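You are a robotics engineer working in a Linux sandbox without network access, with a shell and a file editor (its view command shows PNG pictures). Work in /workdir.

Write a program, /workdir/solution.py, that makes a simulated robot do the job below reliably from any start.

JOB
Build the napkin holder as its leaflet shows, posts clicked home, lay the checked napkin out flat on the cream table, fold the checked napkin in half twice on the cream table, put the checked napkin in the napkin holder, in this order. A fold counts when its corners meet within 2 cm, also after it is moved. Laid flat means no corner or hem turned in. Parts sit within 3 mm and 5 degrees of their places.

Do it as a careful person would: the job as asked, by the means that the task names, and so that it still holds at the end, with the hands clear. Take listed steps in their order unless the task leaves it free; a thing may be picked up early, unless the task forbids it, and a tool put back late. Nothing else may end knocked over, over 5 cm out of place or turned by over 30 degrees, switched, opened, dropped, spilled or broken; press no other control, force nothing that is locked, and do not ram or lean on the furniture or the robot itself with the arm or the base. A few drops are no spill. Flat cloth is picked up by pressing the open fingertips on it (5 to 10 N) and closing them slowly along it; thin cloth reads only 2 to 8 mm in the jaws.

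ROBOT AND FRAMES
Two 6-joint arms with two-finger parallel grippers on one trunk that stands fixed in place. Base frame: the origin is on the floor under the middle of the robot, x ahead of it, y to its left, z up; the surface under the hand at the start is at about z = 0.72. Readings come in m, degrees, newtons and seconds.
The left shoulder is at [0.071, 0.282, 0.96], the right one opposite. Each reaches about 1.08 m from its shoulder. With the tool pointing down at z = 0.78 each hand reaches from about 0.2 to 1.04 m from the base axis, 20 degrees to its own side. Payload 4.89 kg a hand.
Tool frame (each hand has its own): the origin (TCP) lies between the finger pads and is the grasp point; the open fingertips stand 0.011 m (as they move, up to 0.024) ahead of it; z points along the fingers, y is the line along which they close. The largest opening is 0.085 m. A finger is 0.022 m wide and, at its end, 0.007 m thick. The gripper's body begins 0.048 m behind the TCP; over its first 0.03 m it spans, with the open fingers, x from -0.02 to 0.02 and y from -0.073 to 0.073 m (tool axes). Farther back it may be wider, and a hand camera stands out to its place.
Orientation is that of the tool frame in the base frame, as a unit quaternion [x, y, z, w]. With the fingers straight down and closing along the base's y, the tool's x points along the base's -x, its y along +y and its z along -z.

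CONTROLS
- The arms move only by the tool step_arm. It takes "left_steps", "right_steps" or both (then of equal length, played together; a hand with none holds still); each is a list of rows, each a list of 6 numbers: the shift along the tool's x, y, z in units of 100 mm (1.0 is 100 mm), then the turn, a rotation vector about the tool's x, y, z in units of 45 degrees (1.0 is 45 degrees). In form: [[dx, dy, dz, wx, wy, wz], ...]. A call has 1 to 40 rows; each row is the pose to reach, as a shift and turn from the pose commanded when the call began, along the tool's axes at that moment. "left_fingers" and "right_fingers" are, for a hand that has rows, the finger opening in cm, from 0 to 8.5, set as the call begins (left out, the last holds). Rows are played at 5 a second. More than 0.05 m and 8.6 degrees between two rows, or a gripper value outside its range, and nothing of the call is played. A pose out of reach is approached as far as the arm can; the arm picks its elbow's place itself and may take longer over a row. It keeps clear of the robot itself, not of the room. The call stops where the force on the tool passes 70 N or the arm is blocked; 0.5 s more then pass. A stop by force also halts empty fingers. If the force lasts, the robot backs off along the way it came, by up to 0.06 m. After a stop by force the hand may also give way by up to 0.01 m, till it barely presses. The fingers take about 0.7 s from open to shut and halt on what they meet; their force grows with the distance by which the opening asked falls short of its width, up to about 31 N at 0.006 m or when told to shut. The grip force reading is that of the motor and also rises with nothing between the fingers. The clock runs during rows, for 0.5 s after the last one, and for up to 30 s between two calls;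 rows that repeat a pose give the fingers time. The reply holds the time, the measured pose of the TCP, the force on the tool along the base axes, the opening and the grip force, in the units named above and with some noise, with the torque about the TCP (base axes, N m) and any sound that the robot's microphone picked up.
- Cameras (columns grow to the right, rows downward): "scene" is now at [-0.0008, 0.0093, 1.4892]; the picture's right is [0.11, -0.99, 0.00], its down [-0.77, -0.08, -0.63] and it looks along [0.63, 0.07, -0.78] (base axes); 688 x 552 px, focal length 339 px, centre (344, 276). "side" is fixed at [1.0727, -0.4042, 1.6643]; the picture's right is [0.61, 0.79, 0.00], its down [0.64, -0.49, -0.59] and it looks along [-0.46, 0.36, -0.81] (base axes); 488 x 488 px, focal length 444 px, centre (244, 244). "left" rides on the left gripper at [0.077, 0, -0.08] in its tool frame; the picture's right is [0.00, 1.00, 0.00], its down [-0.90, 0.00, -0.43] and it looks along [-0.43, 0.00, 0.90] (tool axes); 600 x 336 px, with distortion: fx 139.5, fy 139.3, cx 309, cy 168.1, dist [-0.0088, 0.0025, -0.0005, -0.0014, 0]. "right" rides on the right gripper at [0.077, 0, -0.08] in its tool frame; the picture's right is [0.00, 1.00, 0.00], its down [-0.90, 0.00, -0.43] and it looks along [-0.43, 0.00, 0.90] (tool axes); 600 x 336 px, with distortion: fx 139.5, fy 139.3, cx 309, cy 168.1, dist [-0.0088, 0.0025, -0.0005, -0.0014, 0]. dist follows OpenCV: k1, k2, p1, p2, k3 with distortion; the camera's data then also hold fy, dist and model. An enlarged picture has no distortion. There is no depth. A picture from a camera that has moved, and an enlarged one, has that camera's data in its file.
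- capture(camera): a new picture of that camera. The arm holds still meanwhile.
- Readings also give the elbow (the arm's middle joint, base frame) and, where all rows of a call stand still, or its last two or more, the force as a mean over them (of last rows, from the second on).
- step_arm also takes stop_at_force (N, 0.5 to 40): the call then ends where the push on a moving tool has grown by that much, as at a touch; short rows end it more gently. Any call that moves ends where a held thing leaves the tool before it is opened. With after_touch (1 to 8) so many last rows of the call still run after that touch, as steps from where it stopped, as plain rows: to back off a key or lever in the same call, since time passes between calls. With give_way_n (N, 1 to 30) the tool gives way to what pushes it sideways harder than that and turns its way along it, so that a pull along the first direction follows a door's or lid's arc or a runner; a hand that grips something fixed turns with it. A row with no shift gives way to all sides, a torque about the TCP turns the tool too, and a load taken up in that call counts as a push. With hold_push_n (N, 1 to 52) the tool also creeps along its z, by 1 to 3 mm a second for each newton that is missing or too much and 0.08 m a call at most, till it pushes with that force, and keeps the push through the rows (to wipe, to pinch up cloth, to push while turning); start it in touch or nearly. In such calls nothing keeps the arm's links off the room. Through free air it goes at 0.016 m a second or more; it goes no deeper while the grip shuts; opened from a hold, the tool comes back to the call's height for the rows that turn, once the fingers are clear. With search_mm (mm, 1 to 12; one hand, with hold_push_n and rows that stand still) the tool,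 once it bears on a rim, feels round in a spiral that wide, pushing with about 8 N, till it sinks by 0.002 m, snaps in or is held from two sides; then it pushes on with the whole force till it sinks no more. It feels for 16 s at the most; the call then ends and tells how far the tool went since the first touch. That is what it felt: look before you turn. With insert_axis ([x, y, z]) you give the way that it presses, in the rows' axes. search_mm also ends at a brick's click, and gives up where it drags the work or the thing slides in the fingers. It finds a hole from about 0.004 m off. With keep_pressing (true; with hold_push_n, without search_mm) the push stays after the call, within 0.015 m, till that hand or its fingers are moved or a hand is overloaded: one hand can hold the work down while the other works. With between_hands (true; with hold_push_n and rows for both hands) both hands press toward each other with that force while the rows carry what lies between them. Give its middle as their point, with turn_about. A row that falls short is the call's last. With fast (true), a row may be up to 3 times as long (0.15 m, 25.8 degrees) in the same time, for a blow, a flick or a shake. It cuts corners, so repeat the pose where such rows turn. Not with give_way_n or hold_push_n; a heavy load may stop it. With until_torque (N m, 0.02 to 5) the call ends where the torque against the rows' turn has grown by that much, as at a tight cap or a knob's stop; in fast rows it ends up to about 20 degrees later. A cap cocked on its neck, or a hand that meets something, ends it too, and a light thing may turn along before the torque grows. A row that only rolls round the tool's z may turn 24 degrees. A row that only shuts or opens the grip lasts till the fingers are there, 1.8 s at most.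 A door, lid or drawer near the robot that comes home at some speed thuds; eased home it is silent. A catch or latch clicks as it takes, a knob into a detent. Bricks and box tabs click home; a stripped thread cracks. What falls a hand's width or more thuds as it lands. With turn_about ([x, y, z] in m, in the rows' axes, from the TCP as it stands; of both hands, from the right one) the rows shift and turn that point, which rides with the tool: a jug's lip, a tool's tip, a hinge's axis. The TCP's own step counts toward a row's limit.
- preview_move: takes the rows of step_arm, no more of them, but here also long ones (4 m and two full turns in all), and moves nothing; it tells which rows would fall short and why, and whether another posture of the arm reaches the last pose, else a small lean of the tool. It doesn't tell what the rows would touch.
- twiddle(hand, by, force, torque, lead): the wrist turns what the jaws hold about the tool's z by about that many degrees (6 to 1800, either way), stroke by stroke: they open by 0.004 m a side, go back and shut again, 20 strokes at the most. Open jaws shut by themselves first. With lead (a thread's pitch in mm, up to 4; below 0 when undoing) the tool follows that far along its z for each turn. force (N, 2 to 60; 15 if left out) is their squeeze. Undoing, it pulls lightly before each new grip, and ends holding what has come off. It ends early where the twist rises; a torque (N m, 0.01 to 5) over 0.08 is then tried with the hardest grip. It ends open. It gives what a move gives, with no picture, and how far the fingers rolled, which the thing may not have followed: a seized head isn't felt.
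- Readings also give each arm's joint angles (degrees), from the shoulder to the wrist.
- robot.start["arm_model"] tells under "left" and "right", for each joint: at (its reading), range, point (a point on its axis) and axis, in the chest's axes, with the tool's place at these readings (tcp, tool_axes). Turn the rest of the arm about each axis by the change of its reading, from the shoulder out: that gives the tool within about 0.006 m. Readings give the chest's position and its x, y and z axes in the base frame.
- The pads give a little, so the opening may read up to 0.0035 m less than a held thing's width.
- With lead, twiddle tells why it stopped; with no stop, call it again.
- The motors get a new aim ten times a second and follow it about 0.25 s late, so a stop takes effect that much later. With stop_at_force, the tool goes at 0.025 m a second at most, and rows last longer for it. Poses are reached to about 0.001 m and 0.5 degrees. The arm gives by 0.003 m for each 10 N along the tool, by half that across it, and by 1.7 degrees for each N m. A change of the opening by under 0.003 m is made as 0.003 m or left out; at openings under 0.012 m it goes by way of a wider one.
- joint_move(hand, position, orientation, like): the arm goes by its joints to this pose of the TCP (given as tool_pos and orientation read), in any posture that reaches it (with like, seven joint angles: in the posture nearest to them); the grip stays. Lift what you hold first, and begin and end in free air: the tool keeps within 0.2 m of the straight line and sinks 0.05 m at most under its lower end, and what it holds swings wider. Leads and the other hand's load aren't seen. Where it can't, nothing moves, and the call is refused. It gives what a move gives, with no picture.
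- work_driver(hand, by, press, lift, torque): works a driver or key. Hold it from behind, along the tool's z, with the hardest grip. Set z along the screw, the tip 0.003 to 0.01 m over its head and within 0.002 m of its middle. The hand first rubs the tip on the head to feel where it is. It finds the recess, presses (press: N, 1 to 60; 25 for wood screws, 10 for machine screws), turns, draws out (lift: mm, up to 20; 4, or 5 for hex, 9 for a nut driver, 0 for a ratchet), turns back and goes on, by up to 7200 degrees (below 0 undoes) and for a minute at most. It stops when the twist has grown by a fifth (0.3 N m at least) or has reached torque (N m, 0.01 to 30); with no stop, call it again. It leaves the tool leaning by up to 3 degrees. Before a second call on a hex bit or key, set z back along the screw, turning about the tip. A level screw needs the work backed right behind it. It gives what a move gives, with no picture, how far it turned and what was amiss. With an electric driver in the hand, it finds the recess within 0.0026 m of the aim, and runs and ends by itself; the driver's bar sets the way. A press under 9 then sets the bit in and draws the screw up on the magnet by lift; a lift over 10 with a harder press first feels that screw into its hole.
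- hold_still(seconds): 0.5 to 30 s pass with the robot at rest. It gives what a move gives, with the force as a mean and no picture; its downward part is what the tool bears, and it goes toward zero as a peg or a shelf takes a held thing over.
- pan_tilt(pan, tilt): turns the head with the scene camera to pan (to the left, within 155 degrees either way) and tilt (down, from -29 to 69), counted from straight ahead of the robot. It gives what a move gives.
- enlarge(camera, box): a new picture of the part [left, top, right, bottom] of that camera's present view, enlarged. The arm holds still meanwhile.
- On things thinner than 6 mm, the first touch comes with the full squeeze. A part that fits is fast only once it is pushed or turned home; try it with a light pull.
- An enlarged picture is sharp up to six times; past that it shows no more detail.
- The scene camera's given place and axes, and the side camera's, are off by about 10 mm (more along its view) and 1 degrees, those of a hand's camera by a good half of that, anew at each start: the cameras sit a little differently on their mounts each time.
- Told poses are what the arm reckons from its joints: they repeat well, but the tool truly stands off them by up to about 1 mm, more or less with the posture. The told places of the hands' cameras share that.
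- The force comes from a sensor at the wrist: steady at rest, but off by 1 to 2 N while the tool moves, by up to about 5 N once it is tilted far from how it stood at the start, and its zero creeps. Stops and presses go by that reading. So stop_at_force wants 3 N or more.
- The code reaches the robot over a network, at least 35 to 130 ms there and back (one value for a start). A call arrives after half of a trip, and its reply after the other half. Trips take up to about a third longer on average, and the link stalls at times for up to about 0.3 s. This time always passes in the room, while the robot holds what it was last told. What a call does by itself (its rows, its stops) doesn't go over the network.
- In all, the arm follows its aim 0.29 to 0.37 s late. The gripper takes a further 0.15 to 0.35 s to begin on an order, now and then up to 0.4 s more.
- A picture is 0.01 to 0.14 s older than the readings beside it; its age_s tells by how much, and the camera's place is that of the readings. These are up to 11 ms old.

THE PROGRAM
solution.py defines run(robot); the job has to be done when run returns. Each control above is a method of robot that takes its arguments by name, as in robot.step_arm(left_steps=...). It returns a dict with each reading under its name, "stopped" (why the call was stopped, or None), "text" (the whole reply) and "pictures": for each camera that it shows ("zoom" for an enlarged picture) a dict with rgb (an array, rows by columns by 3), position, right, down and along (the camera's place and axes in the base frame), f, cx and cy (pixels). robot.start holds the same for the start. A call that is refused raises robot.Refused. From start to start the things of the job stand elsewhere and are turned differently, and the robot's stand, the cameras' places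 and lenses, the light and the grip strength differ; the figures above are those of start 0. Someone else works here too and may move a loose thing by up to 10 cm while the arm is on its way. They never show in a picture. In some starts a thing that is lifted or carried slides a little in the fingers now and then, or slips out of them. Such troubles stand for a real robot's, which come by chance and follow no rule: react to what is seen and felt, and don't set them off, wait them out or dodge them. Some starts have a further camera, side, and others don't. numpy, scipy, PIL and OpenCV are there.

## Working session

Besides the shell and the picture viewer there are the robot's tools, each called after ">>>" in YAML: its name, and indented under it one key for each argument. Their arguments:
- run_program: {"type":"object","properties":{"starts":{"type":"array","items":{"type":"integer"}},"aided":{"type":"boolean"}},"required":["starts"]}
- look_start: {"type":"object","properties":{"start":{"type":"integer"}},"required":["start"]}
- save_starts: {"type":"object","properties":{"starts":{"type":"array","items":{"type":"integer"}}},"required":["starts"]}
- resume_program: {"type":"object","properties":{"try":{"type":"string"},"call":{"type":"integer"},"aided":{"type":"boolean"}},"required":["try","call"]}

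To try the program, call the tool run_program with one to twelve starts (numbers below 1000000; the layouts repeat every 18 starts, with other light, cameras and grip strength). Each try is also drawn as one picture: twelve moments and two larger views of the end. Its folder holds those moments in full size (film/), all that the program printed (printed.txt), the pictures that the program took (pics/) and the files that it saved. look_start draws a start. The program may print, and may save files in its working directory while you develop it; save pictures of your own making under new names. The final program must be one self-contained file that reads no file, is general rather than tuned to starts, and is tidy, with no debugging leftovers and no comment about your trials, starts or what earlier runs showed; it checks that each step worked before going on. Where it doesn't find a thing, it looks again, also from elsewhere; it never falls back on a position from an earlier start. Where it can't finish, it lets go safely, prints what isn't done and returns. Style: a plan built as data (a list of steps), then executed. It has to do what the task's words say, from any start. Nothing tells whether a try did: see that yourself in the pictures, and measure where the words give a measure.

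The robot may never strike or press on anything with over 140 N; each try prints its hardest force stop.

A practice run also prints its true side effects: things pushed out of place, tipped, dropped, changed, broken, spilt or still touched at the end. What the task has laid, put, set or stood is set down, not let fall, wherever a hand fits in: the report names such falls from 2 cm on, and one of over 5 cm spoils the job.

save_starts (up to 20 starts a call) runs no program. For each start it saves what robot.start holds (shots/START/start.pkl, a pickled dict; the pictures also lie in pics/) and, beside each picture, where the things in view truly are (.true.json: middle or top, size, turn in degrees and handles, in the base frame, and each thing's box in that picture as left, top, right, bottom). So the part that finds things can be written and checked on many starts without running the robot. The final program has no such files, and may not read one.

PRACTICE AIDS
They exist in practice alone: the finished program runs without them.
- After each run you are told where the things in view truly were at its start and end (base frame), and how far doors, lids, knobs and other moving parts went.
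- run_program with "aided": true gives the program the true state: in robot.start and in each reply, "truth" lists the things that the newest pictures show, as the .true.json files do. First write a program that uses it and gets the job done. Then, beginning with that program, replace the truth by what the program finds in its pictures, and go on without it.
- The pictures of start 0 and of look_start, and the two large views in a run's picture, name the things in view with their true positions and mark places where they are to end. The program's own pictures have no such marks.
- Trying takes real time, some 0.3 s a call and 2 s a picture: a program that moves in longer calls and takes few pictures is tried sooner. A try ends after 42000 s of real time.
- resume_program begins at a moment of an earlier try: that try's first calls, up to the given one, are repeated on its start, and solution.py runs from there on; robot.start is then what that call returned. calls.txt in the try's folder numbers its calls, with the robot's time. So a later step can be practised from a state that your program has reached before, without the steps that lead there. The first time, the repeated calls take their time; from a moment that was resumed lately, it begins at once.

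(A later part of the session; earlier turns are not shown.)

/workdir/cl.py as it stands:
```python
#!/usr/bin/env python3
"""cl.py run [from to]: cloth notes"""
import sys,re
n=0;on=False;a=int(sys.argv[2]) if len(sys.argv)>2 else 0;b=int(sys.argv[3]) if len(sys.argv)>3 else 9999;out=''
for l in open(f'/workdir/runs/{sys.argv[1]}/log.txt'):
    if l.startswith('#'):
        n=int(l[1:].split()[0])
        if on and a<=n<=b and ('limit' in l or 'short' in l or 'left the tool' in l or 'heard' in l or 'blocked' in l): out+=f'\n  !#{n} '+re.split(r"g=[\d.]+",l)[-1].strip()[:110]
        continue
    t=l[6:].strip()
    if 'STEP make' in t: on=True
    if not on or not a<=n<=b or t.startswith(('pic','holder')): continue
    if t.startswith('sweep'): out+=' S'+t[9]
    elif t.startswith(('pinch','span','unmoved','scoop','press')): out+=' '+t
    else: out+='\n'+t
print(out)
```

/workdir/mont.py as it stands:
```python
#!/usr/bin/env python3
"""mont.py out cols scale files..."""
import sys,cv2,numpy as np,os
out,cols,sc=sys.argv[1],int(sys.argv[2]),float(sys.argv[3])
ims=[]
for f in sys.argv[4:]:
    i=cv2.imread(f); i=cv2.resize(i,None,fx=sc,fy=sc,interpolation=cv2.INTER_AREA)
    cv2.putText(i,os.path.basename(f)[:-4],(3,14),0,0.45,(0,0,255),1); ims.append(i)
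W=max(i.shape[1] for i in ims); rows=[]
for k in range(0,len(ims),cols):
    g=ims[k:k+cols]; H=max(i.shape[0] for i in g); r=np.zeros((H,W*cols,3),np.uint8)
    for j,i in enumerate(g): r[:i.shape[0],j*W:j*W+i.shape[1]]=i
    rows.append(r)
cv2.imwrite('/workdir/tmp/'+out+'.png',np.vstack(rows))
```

```bash
cd /workdir; ls runs/032_start28/c*.jpg | wc -l; ./mont.py out 6 0.5 runs/032_start28/c0*.jpg runs/032_start28/c1*.jpg
```

```text
19[ WARN:0@0.057] global loadsave.cpp:275 findDecoder imread_('runs/032_start28/c1*.jpg'): can't open/read file: check file path/integrity
Traceback (most recent call last):
  File "/workdir/./mont.py", line 7, in <module>
    i=cv2.imread(f); i=cv2.resize(i,None,fx=sc,fy=sc,interpolation=cv2.INTER_AREA)
                       ~~~~~~~~~~^^^^^^^^^^^^^^^^^^^^^^^^^^^^^^^^^^^^^^^^^^^^^^^^^
cv2.error: OpenCV(4.12.0) /io/opencv/modules/imgproc/src/resize.cpp:4208: error: (-215:Assertion failed) !ssize.empty() in function 'resize'
```

View /workdir/tmp/out.png

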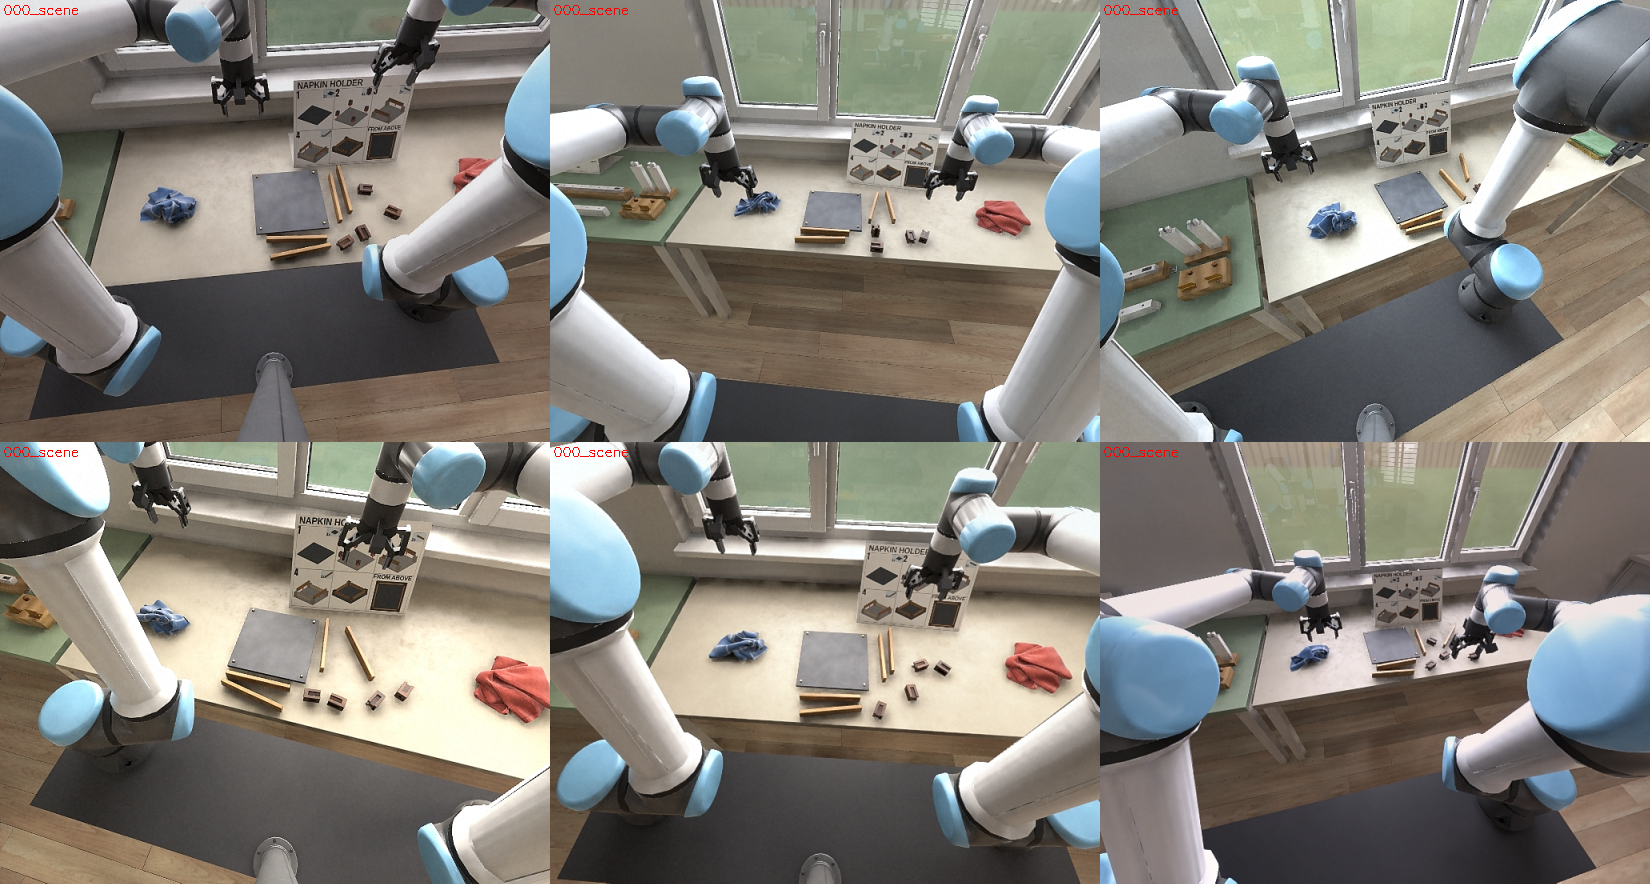

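```bash
cd /workdir; for r in runs/032_*; do echo $r $(grep '^#' $r/log.txt | tail -1 | cut -d' ' -f1-3) $(stat -c %y $r/d001* | head -1 | cut -c12-19) $(stat -c %y $r/log.txt | cut -c12-19); done; ./mont.py out 6 0.5 runs/032_start28/c[0-9]*.jpg
```

```text
runs/032_start18 #216 t=339.7 real=417 21:51:12 21:57:24
runs/032_start20 #40 t=56.7 real=59 21:51:24
runs/032_start22 #923 t=2047.7 real=5634 21:51:15 23:24:21
runs/032_start25 #491 t=1021.3 real=2727 21:51:51 22:36:31
runs/032_start27 #1345 t=2822.6 real=6727 21:51:11 23:42:33
runs/032_start28 #569 t=1259.2 real=3417 21:51:13 22:47:23
runs/032_start31 #40 t=56.9 real=58 21:51:24
runs/032_start32 #938 t=2018.5 real=5607 21:51:54 23:24:33stat: cannot statx 'runs/032_start20/d001*': No such file or directory
stat: cannot statx 'runs/032_start31/d001*': No such file or directory
```

View /workdir/tmp/out.png

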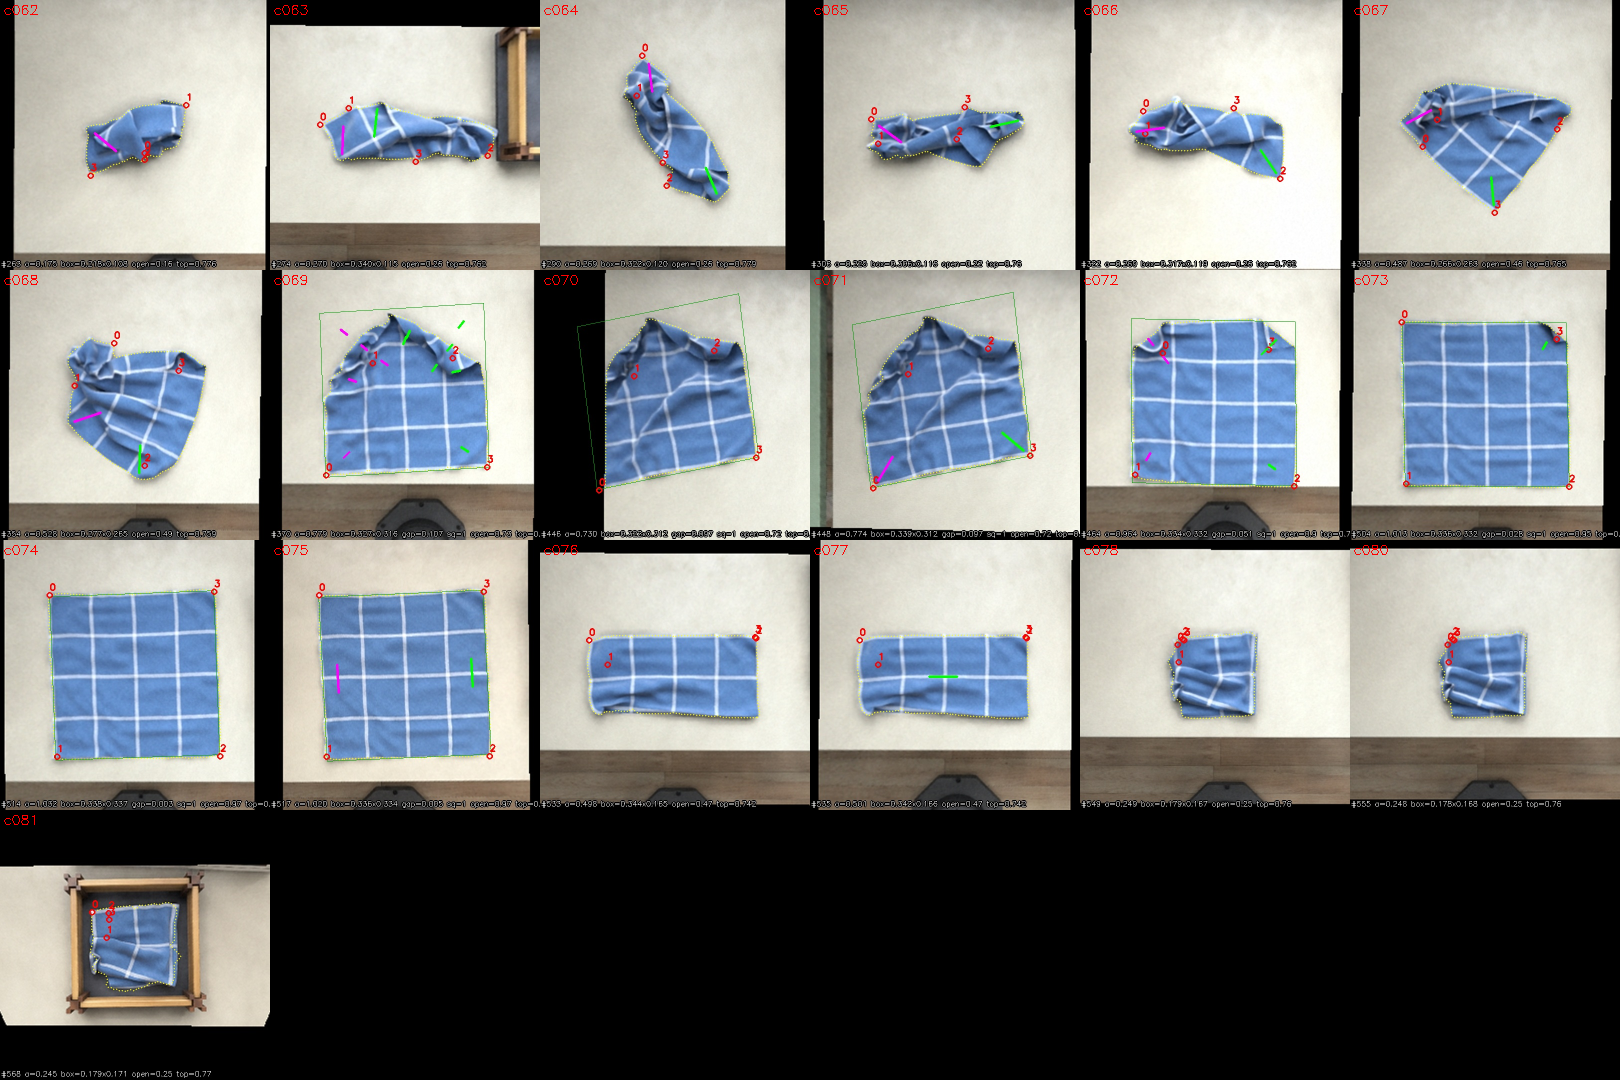

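```bash
cd /workdir; ./cl.py 032_start32 | cut -c1-190; ./mont.py out 8 0.4 runs/032_start32/c[0-9]*.jpg
```

```text
STEP make room for the napkin 426
room [ 0.5805 -0.0248  0.72  ] run 0.45 shift -0.02000000000000013 back 0.7654485844687245 -0.4347644322799197 holder [ 0.5905 -0.4548  0.732 ]
STEP lay the napkin out flat 435
cloth 58 #242 a=0.243 box=0.210x0.177 open=0.24 top=0.798  d=[135, 120, 195, 122, 180, 222] z=[3, 6, 1, 2]
one [('l', [0.647, -0.099], 35, 0)] pinch [0.0029]
cloth 59 #255 a=0.513 box=0.382x0.221 open=0.49 top=0.757  d=[124, 289, 222, 247, 375, 241] z=[1, 3, 26, 1]
two [('l', [0.553, 0.084], 34, 0), ('r', [0.691, -0.061], 127, 0)] pinch [0.006, 0.0023] span 0.191
cloth 60 #271 a=0.757 box=0.326x0.309 gap=0.080 sq=1 open=0.72 top=0.754  d=[251, 329, 302, 218, 419, 348] z=[1, 2, 1, 3] Sl
  !#278 stopped in row 3 (left hand): the held thing left the tool; the commanded pose is now the measured one Sl Sl Sl Sl
  !#302 stopped in row 3 (left hand): the held thing left the tool; the commanded pose is now the measured one Sl
  !#308 stopped in row 3 (left hand): the held thing left the tool; the commanded pose is now the measured one Sl Sl Sl Sl Sl Sl Sl Sl Sl
  !#362 stopped in row 3 (left hand): the held thing left the tool; the commanded pose is now the measured one Sl
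cloth 61 #371 a=0.951 box=0.334x0.330 gap=0.020 sq=1 open=0.91 top=0.74  d=[295, 335, 319, 309, 451, 436] z=[-17, 3, 1, 9] Sl Sl Sl
cloth 62 #392 a=1.020 box=0.334x0.333 gap=0.016 sq=1 open=0.98 top=0.731  d=[324, 329, 331, 321, 457, 464] z=[-19, 3, 1, 10] Sr
cloth 63 #402 a=1.012 box=0.336x0.332 gap=0.024 sq=1 open=0.97 top=0.73  d=[322, 327, 328, 318, 451, 461] z=[-33, 3, 1, 10]
two [('l', [0.4, 0.085], -106, 0), ('r', [0.521, -0.149], 164, 0)] pinch [0.002, 0.002] span 0.249
cloth 64 #418 a=0.918 box=0.336x0.308 gap=0.055 sq=1 open=0.87 top=0.746  d=[262, 204, 251, 332, 364, 367] z=[8, 2, 6, 1] Sr
  !#424 stopped in row 3 (right hand): the held thing left the tool; the commanded pose is now the measured one Sr Sr Sr Sr Sr Sr
cloth 65 #462 a=1.029 box=0.337x0.337 gap=0.014 sq=1 open=0.97 top=0.73  d=[317, 317, 332, 335, 468, 451] z=[8, 9, 1, 1] Sr
cloth 66 #470 a=1.029 box=0.336x0.336 gap=0.010 sq=1 open=0.99 top=0.729  d=[321, 318, 331, 334, 468, 454] z=[8, 8, 1, 1]
STEP fold the napkin in half 1731
cloth 67 #472 a=1.028 box=0.336x0.336 gap=0.012 sq=1 open=0.99 top=0.729  d=[321, 318, 331, 334, 468, 454] z=[8, 8, 1, 1]
TROUBLE the napkin no longer lies flat within reach
STEP lay the napkin out flat 1733
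cloth 68 #474 a=1.030 box=0.337x0.336 gap=0.011 sq=1 open=0.99 top=0.729  d=[321, 318, 331, 334, 468, 454] z=[8, 8, 1, 1] Sl Sl Sl Sr
cloth 69 #502 a=1.025 box=0.338x0.336 gap=0.015 sq=1 open=0.98 top=0.729  d=[319, 324, 337, 333, 477, 450] z=[1, 7, 1, 1] Sl
cloth 70 #512 a=1.033 box=0.338x0.338 gap=0.013 sq=1 open=1.0 top=0.729  d=[323, 322, 336, 336, 477, 455] z=[1, 7, 1, 1] Sl
cloth 71 #522 a=1.034 box=0.338x0.338 gap=0.011 sq=1 open=1.0 top=0.729  d=[323, 323, 336, 336, 477, 455] z=[1, 7, 1, 1]
STEP fold the napkin in half 1926
cloth 72 #525 a=1.035 box=0.340x0.337 gap=0.012 sq=1 open=1.0 top=0.729  d=[323, 323, 336, 336, 477, 455] z=[1, 7, 1, 1]
fold [('l', [0.67, 0.144], -91, 0), ('r', [0.668, -0.124], 89, 0)] unmoved 0 49 pinch [0.002, 0.002]
cloth 73 #541 a=0.528 box=0.339x0.169 open=0.5 top=0.734  d=[23, 324, 8, 335, 342, 317] z=[1, 14, 2, 1]
STEP fold the napkin in half again 2100
cloth 74 #543 a=0.528 box=0.339x0.170 open=0.5 top=0.734  d=[23, 324, 8, 335, 342, 317] z=[1, 14, 2, 1]
fold [('r', [0.657, -0.026], 0, 0)] unmoved 0 62 pinch [0.0023]
cloth 75 #555 a=0.270 box=0.192x0.172 open=0.26 top=0.748  d=[49, 31, 24, 45, 69, 19] z=[1, 20, 1, 1]
TROUBLE the quarters do not meet
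STEP lay the napkin out flat 2257
cloth 76 #557 a=0.271 box=0.193x0.172 open=0.26 top=0.748  d=[49, 31, 24, 45, 69, 19] z=[1, 20, 1, 1]
two [('l', [0.661, 0.06], -59, 15), ('r', [0.683, -0.066], 47, 0)] pinch [0.002, 0.0081] span 0.107
cloth 77 #573 a=0.487 box=0.324x0.192 open=0.46 top=0.764  d=[70, 220, 126, 292, 182, 341] z=[3, 5, 1, 1]
two [('l', [0.621, 0.035], -151, 0), ('r', [0.435, -0.028], 73, 15)] pinch [0.0036, 0.0023] span 0.229
cloth 78 #589 a=0.617 box=0.324x0.267 gap=0.161 sq=0 open=0.57 top=0.749  d=[45, 281, 223, 243, 238, 266] z=[11, 3, 1, 1]
two [('l', [0.484, -0.06], -76, 15), ('r', [0.658, -0.154], 27, 0)] pinch [0.002, 0.0032] span 0.153
cloth 79 #605 a=0.435 box=0.294x0.204 open=0.41 top=0.765  d=[67, 241, 167, 227, 215, 285] z=[1, 14, 4, 13]
two [('l', [0.667, 0.053], -39, 0), ('r', [0.453, -0.023], -62, 15)] pinch [0.0023, 0.0032] span 0.283
cloth 80 #621 a=0.481 box=0.346x0.238 open=0.46 top=0.748  d=[66, 292, 188, 237, 299, 191] z=[14, 28, 1, 7]
two [('l', [0.534, -0.018], -72, 0), ('r', [0.692, -0.177], 174, 0)] pinch [0.002, 0.0032] span 0.231
cloth 81 #637 a=0.461 box=0.289x0.244 open=0.44 top=0.765  d=[70, 288, 257, 255, 245, 227] z=[1, 1, 21, 13]
two [('l', [0.499, 0.001], -68, 0), ('r', [0.693, -0.133], 154, 0)] pinch [0.002, 0.0044] span 0.247
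cloth 82 #653 a=0.420 box=0.293x0.206 open=0.39 top=0.765  d=[69, 266, 139, 211, 217, 232] z=[31, 2, 11, 33]
two [('l', [0.683, 0.089], -171, 0), ('r', [0.561, 0.013], 71, 15)] pinch [0.0036, 0.0023] span 0.144
cloth 83 #669 a=0.493 box=0.317x0.211 open=0.47 top=0.751  d=[113, 273, 159, 237, 345, 217] z=[1, 3, 1, 20]
two [('l', [0.473, 0.008], -100, 28), ('r', [0.452, -0.095], 144, 0)] pinch [0.0029, 0.0068] span 0.111
cloth 84 #685 a=0.390 box=0.291x0.207 open=0.37 top=0.773  d=[99, 256, 70, 225, 288, 206] z=[16, 10, 45, 24]
two [('l', [0.473, 0.071], -99, 0), ('r', [0.702, -0.067], 170, 0)] pinch [0.004, 0.0032] span 0.332
cloth 85 #701 a=0.320 box=0.356x0.184 open=0.32 top=0.756  d=[158, 176, 177, 219, 274, 62] z=[9, 16, 18, 13]
two [('l', [0.574, -0.009], -108, 0), ('r', [0.683, -0.17], 155, 0)] pinch [0.0029, 0.0064] span 0.18
cloth 86 #717 a=0.295 box=0.276x0.179 open=0.29 top=0.76  d=[128, 192, 135, 127, 215, 57] z=[31, 19, 1, 15]
two [('l', [0.541, 0.057], -122, 0), ('r', [0.682, -0.094], 160, 0)] pinch [0.004, 0.004] span 0.254
cloth 87 #733 a=0.310 box=0.239x0.208 open=0.29 top=0.766  d=[98, 127, 172, 175, 213, 101] z=[21, 11, 3, 14]
two [('l', [0.596, -0.064], -79, 15), ('r', [0.702, -0.144], 155, 0)] pinch [0.002, 0.0092] span 0.169
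cloth 88 #749 a=0.456 box=0.268x0.251 open=0.42 top=0.759  d=[97, 199, 206, 189, 283, 177] z=[38, 10, 1, 9]
TROUBLE the napkin does not come flat
STEP lay the napkin out flat 4660
cloth 89 #751 a=0.453 box=0.269x0.248 open=0.42 top=0.759  d=[97, 199, 206, 189, 283, 177] z=[38, 10, 1, 9]
two [('l', [0.491, 0.023], -116, 0), ('r', [0.562, -0.067], 129, 28)] pinch [0.002, 0.0075] span 0.089
cloth 90 #767 a=0.466 box=0.308x0.217 open=0.44 top=0.762  d=[210, 64, 248, 145, 257, 228] z=[2, 29, 2, 15]
two [('l', [0.474, 0.013], -123, 0), ('r', [0.457, -0.12], 101, 15)] pinch [0.002, 0.004] span 0.188
cloth 91 #783 a=0.693 box=0.313x0.278 gap=0.091 sq=0 open=0.65 top=0.75  d=[189, 290, 247, 139, 318, 273] z=[9, 1, 1, 13]
two [('l', [0.459, 0.088], -131, 0), ('r', [0.505, -0.128], 123, 0)] pinch [0.002, 0.0029] span 0.204
cloth 92 #799 a=0.745 box=0.312x0.279 gap=0.089 sq=1 open=0.7 top=0.749  d=[201, 216, 205, 259, 325, 297] z=[20, 1, 17, 24] Sl Sl Sl Sl Sl Sl Sl Sr Sr Sr
  !#861 stopped in row 3 (right hand): the held thing left the tool; the commanded pose is now the measured one
cloth 93 #863 a=0.970 box=0.330x0.328 gap=0.019 sq=1 open=0.9 top=0.74  d=[289, 308, 319, 308, 432, 433] z=[20, 1, 1, 17] Sr Sr Sr
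  !#881 stopped in row 3 (right hand): the held thing left the tool; the commanded pose is now the measured one Sr
  !#887 stopped in row 3 (right hand): the held thing left the tool; the commanded pose is now the measured one
cloth 94 #889 a=1.000 box=0.339x0.330 gap=0.008 sq=1 open=0.94 top=0.737  d=[319, 325, 320, 325, 464, 447] z=[15, 1, 1, 17]
STEP fold the napkin in half 5316
cloth 95 #891 a=1.001 box=0.340x0.331 gap=0.007 sq=1 open=0.94 top=0.737  d=[319, 325, 320, 325, 464, 447] z=[15, 1, 1, 17]
fold [('l', [0.665, 0.018], -85, 0), ('r', [0.676, -0.25], 95, 0)] unmoved 0 50 pinch [0.0036, 0.0023]
cloth 96 #907 a=0.491 box=0.338x0.166 open=0.47 top=0.744  d=[37, 328, 25, 318, 339, 310] z=[1, 1, 1, 1]
STEP fold the napkin in half again 5425
cloth 97 #909 a=0.490 box=0.338x0.164 open=0.47 top=0.744  d=[37, 328, 25, 318, 339, 310] z=[1, 1, 1, 1]
fold [('r', [0.66, -0.023], 0, 0)] unmoved 1 61 pinch [0.0029]
cloth 98 #921 a=0.249 box=0.173x0.165 open=0.22 top=0.76  d=[45, 42, 39, 19, 40, 28] z=[4, 3, 1, 2]
STEP put the napkin in the holder 5506
cloth 100 #925 a=0.250 box=0.174x0.165 open=0.22 top=0.76  d=[45, 42, 39, 19, 40, 28] z=[4, 3, 1, 2] unmoved 1 53 scoop 0.1 0.0023
cloth 101 #937 a=0.266 box=0.184x0.172 open=0.22 top=0.775  d=[61, 60, 45, 23, 60, 42] z=[22, 21, 13, 13]
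STEP take the hands away 5605
```

View /workdir/tmp/out.png

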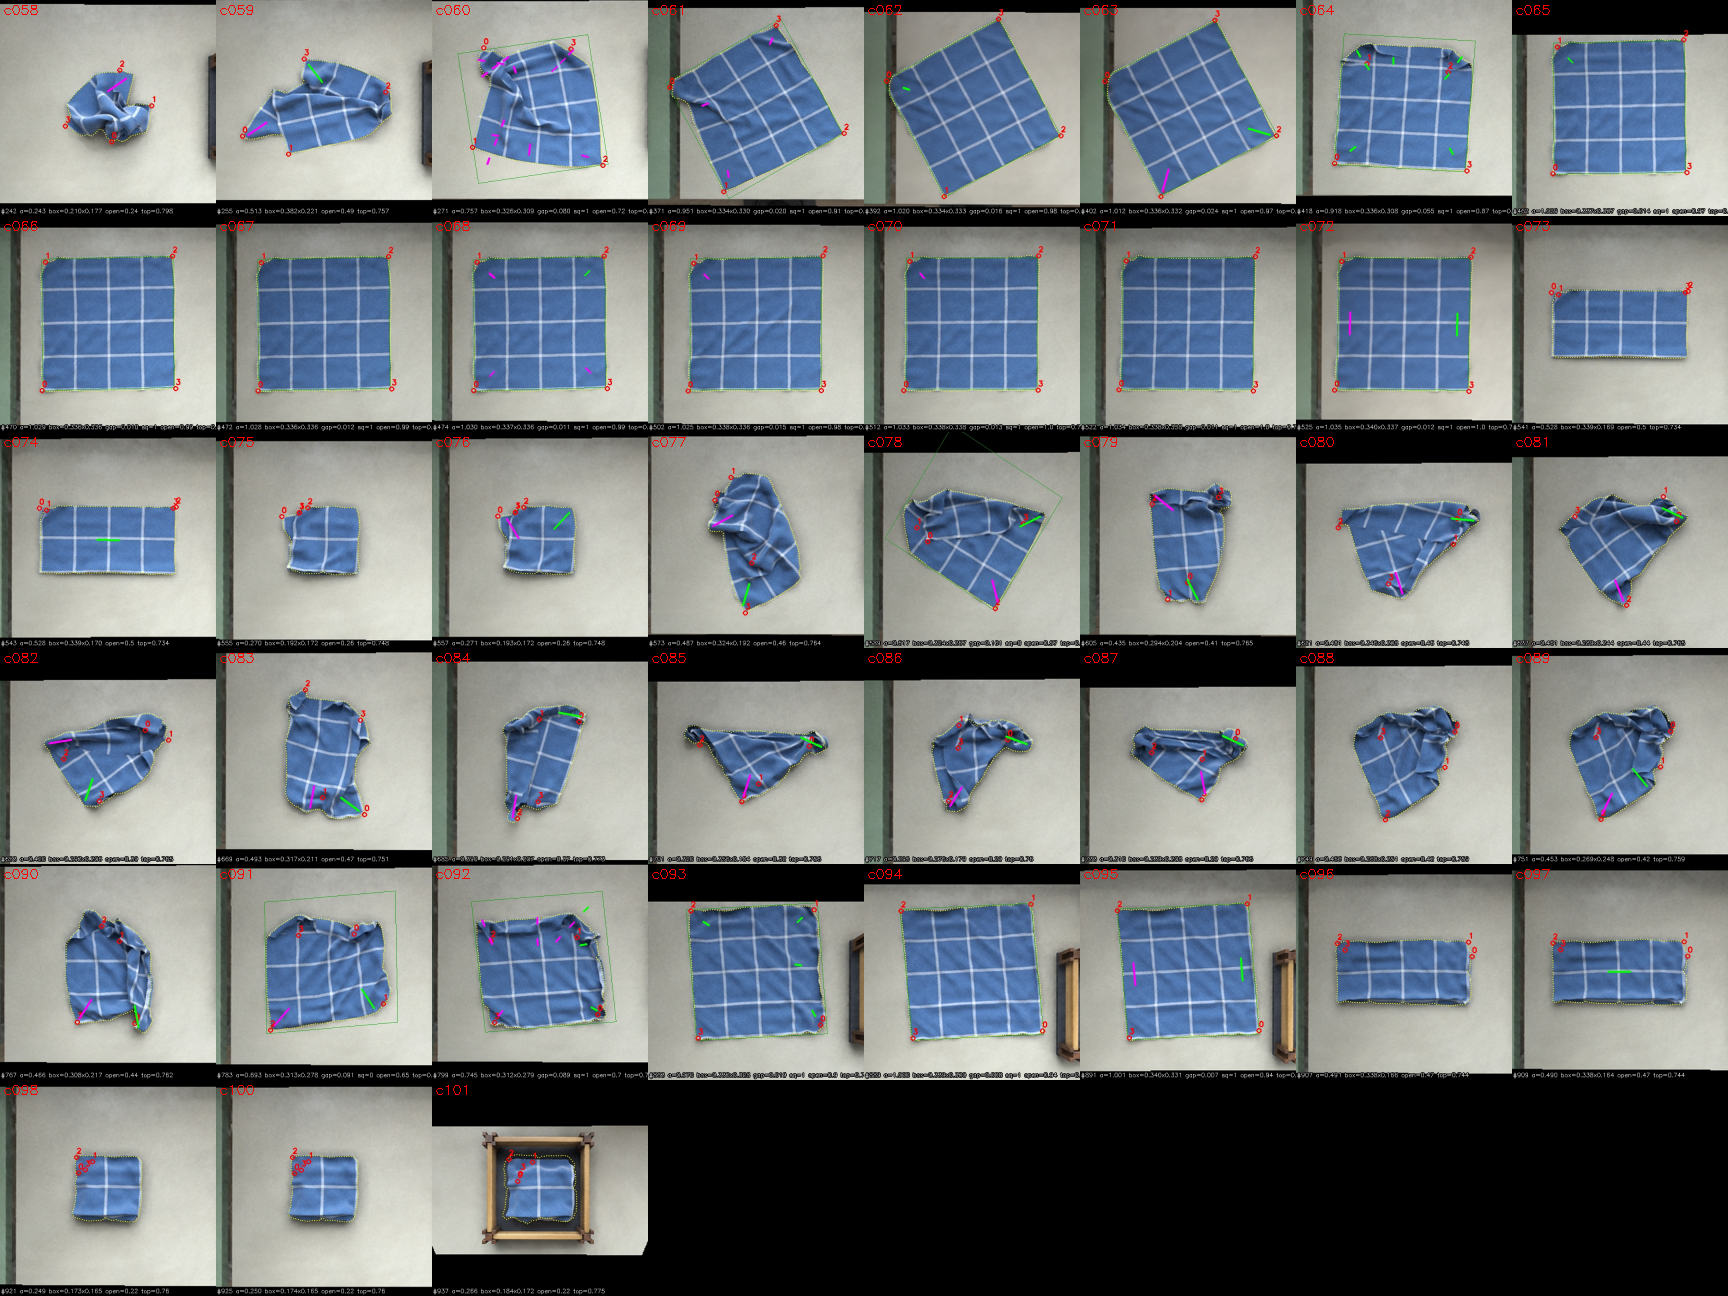

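```bash
cd /workdir; ./cl.py 032_start22 | grep -v '!#' | cut -c1-150 | grep -E "cloth|room|STEP" | sed 's/box=[^ ]* //; s/top=[^ ]* //' | head -50; ./mont.py out 8 0.4 runs/032_start22/c[0-9]*.jpg
```

```text
STEP make room for the napkin 498
room [0.6008 0.0558 0.72  ] run 0.45 shift -1.1102230246251565e-16 back 0.7425326573935929 -0.5442126546367375 holder [ 0.5908 -0.3542  0.732 ]
STEP lay the napkin out flat 511
cloth 63 #258 a=0.188 open=0.19  d=[112, 182, 58, 118, 99, 219] z=[8, 3, 24, 1]
cloth 64 #269 a=0.446 open=0.43  d=[114, 321, 38, 248, 281, 285] z=[1, 1, 1, 8]
cloth 65 #285 a=0.613 gap=0.161 sq=0 open=0.58  d=[311, 302, 42, 294, 258, 300] z=[2, 1, 1, 9]
cloth 66 #301 a=0.524 open=0.5  d=[198, 236, 173, 258, 253, 355] z=[10, 1, 1, 1]
cloth 67 #317 a=0.581 open=0.55  d=[213, 327, 10, 233, 236, 320] z=[8, 1, 3, 9]
cloth 68 #333 a=0.625 gap=0.112 sq=0 open=0.59  d=[132, 236, 268, 247, 252, 350] z=[12, 7, 2, 1]
cloth 69 #349 a=0.644 gap=0.136 sq=0 open=0.61  d=[243, 173, 143, 254, 229, 308] z=[6, 4, 11, 1]
cloth 70 #365 a=0.827 gap=0.062 sq=1 open=0.78  d=[180, 239, 313, 257, 327, 359] z=[5, 16, 1, 1] Sr Sr Sr
cloth 71 #441 a=0.869 gap=0.051 sq=1 open=0.83  d=[258, 273, 318, 277, 339, 447] z=[29, 8, 0, 1] Sl Sl Sl Sl Sl Sl Sl Sl Sl
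cloth 72 #497 a=0.765 gap=0.090 sq=1 open=0.8  d=[274, 264, 313, 318, 406, 409] z=[1, -68, 1, 1]
cloth 73 #513 a=0.541 open=0.51  d=[138, 176, 100, 251, 173, 276] z=[15, 10, 1, 2]
cloth 74 #529 a=0.475 open=0.45  d=[73, 209, 30, 198, 172, 229] z=[14, 8, 12, 1]
cloth 75 #545 a=0.510 open=0.48  d=[199, 297, 34, 241, 242, 277] z=[11, 8, 22, 2]
cloth 76 #561 a=0.512 open=0.48  d=[130, 168, 91, 211, 193, 236] z=[21, 28, 1, 1]
cloth 77 #577 a=0.572 open=0.54  d=[243, 239, 55, 223, 251, 265] z=[14, 20, 14, 3]
STEP lay the napkin out flat 3332
cloth 78 #579 a=0.574 open=0.54  d=[243, 239, 55, 223, 251, 265] z=[14, 20, 14, 3]
cloth 79 #595 a=0.561 open=0.54  d=[149, 134, 135, 201, 168, 253] z=[14, 9, 1, 0]
cloth 80 #611 a=0.592 open=0.56  d=[226, 228, 59, 221, 239, 260] z=[14, 2, 29, 8]
cloth 81 #627 a=0.582 open=0.55  d=[160, 166, 145, 239, 163, 306] z=[9, 9, 1, 8]
cloth 82 #643 a=0.595 open=0.56  d=[211, 229, 62, 213, 232, 265] z=[18, 4, 18, 16]
cloth 83 #659 a=0.637 gap=0.097 sq=0 open=0.6  d=[147, 202, 151, 193, 199, 287] z=[10, 9, 1, 1]
cloth 84 #675 a=0.668 gap=0.112 sq=0 open=0.63  d=[217, 244, 117, 225, 286, 281] z=[12, 10, 6, 13]
cloth 85 #691 a=0.588 open=0.56  d=[139, 231, 122, 177, 210, 269] z=[12, 7, 2, 1]
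cloth 86 #707 a=0.628 gap=0.131 sq=0 open=0.59  d=[248, 259, 94, 218, 270, 295] z=[13, 8, 11, 1]
cloth 87 #723 a=0.697 gap=0.081 sq=0 open=0.66  d=[229, 150, 172, 174, 216, 288] z=[4, 6, 1, 1]
cloth 88 #739 a=0.723 gap=0.119 sq=1 open=0.68  d=[303, 259, 110, 238, 271, 341] z=[8, 4, 1, 1] Sr
cloth 89 #821 a=0.781 gap=0.100 sq=1 open=0.73  d=[316, 242, 142, 234, 289, 345] z=[9, 2, 2, 1] Sl Sl Sl Sl
cloth 90 #889 a=0.618 gap=0.114 sq=0 open=0.67 CUT d=[246, 228, 221, 239, 357, 276] z=[8, -101, 7, 1]
cloth 91 #891 a=0.642 gap=0.102 sq=0 open=0.67  d=[246, 228, 221, 239, 357, 276] z=[8, -101, 7, 1]
cloth 92 #907 a=0.681 gap=0.126 sq=0 open=0.64  d=[218, 156, 184, 200, 291, 242] z=[14, 17, 1, 1]
cloth 93 #923 a=0.800 gap=0.082 sq=1 open=0.75  d=[309, 304, 167, 231, 352, 342] z=[13, 2, 9, 1]
```

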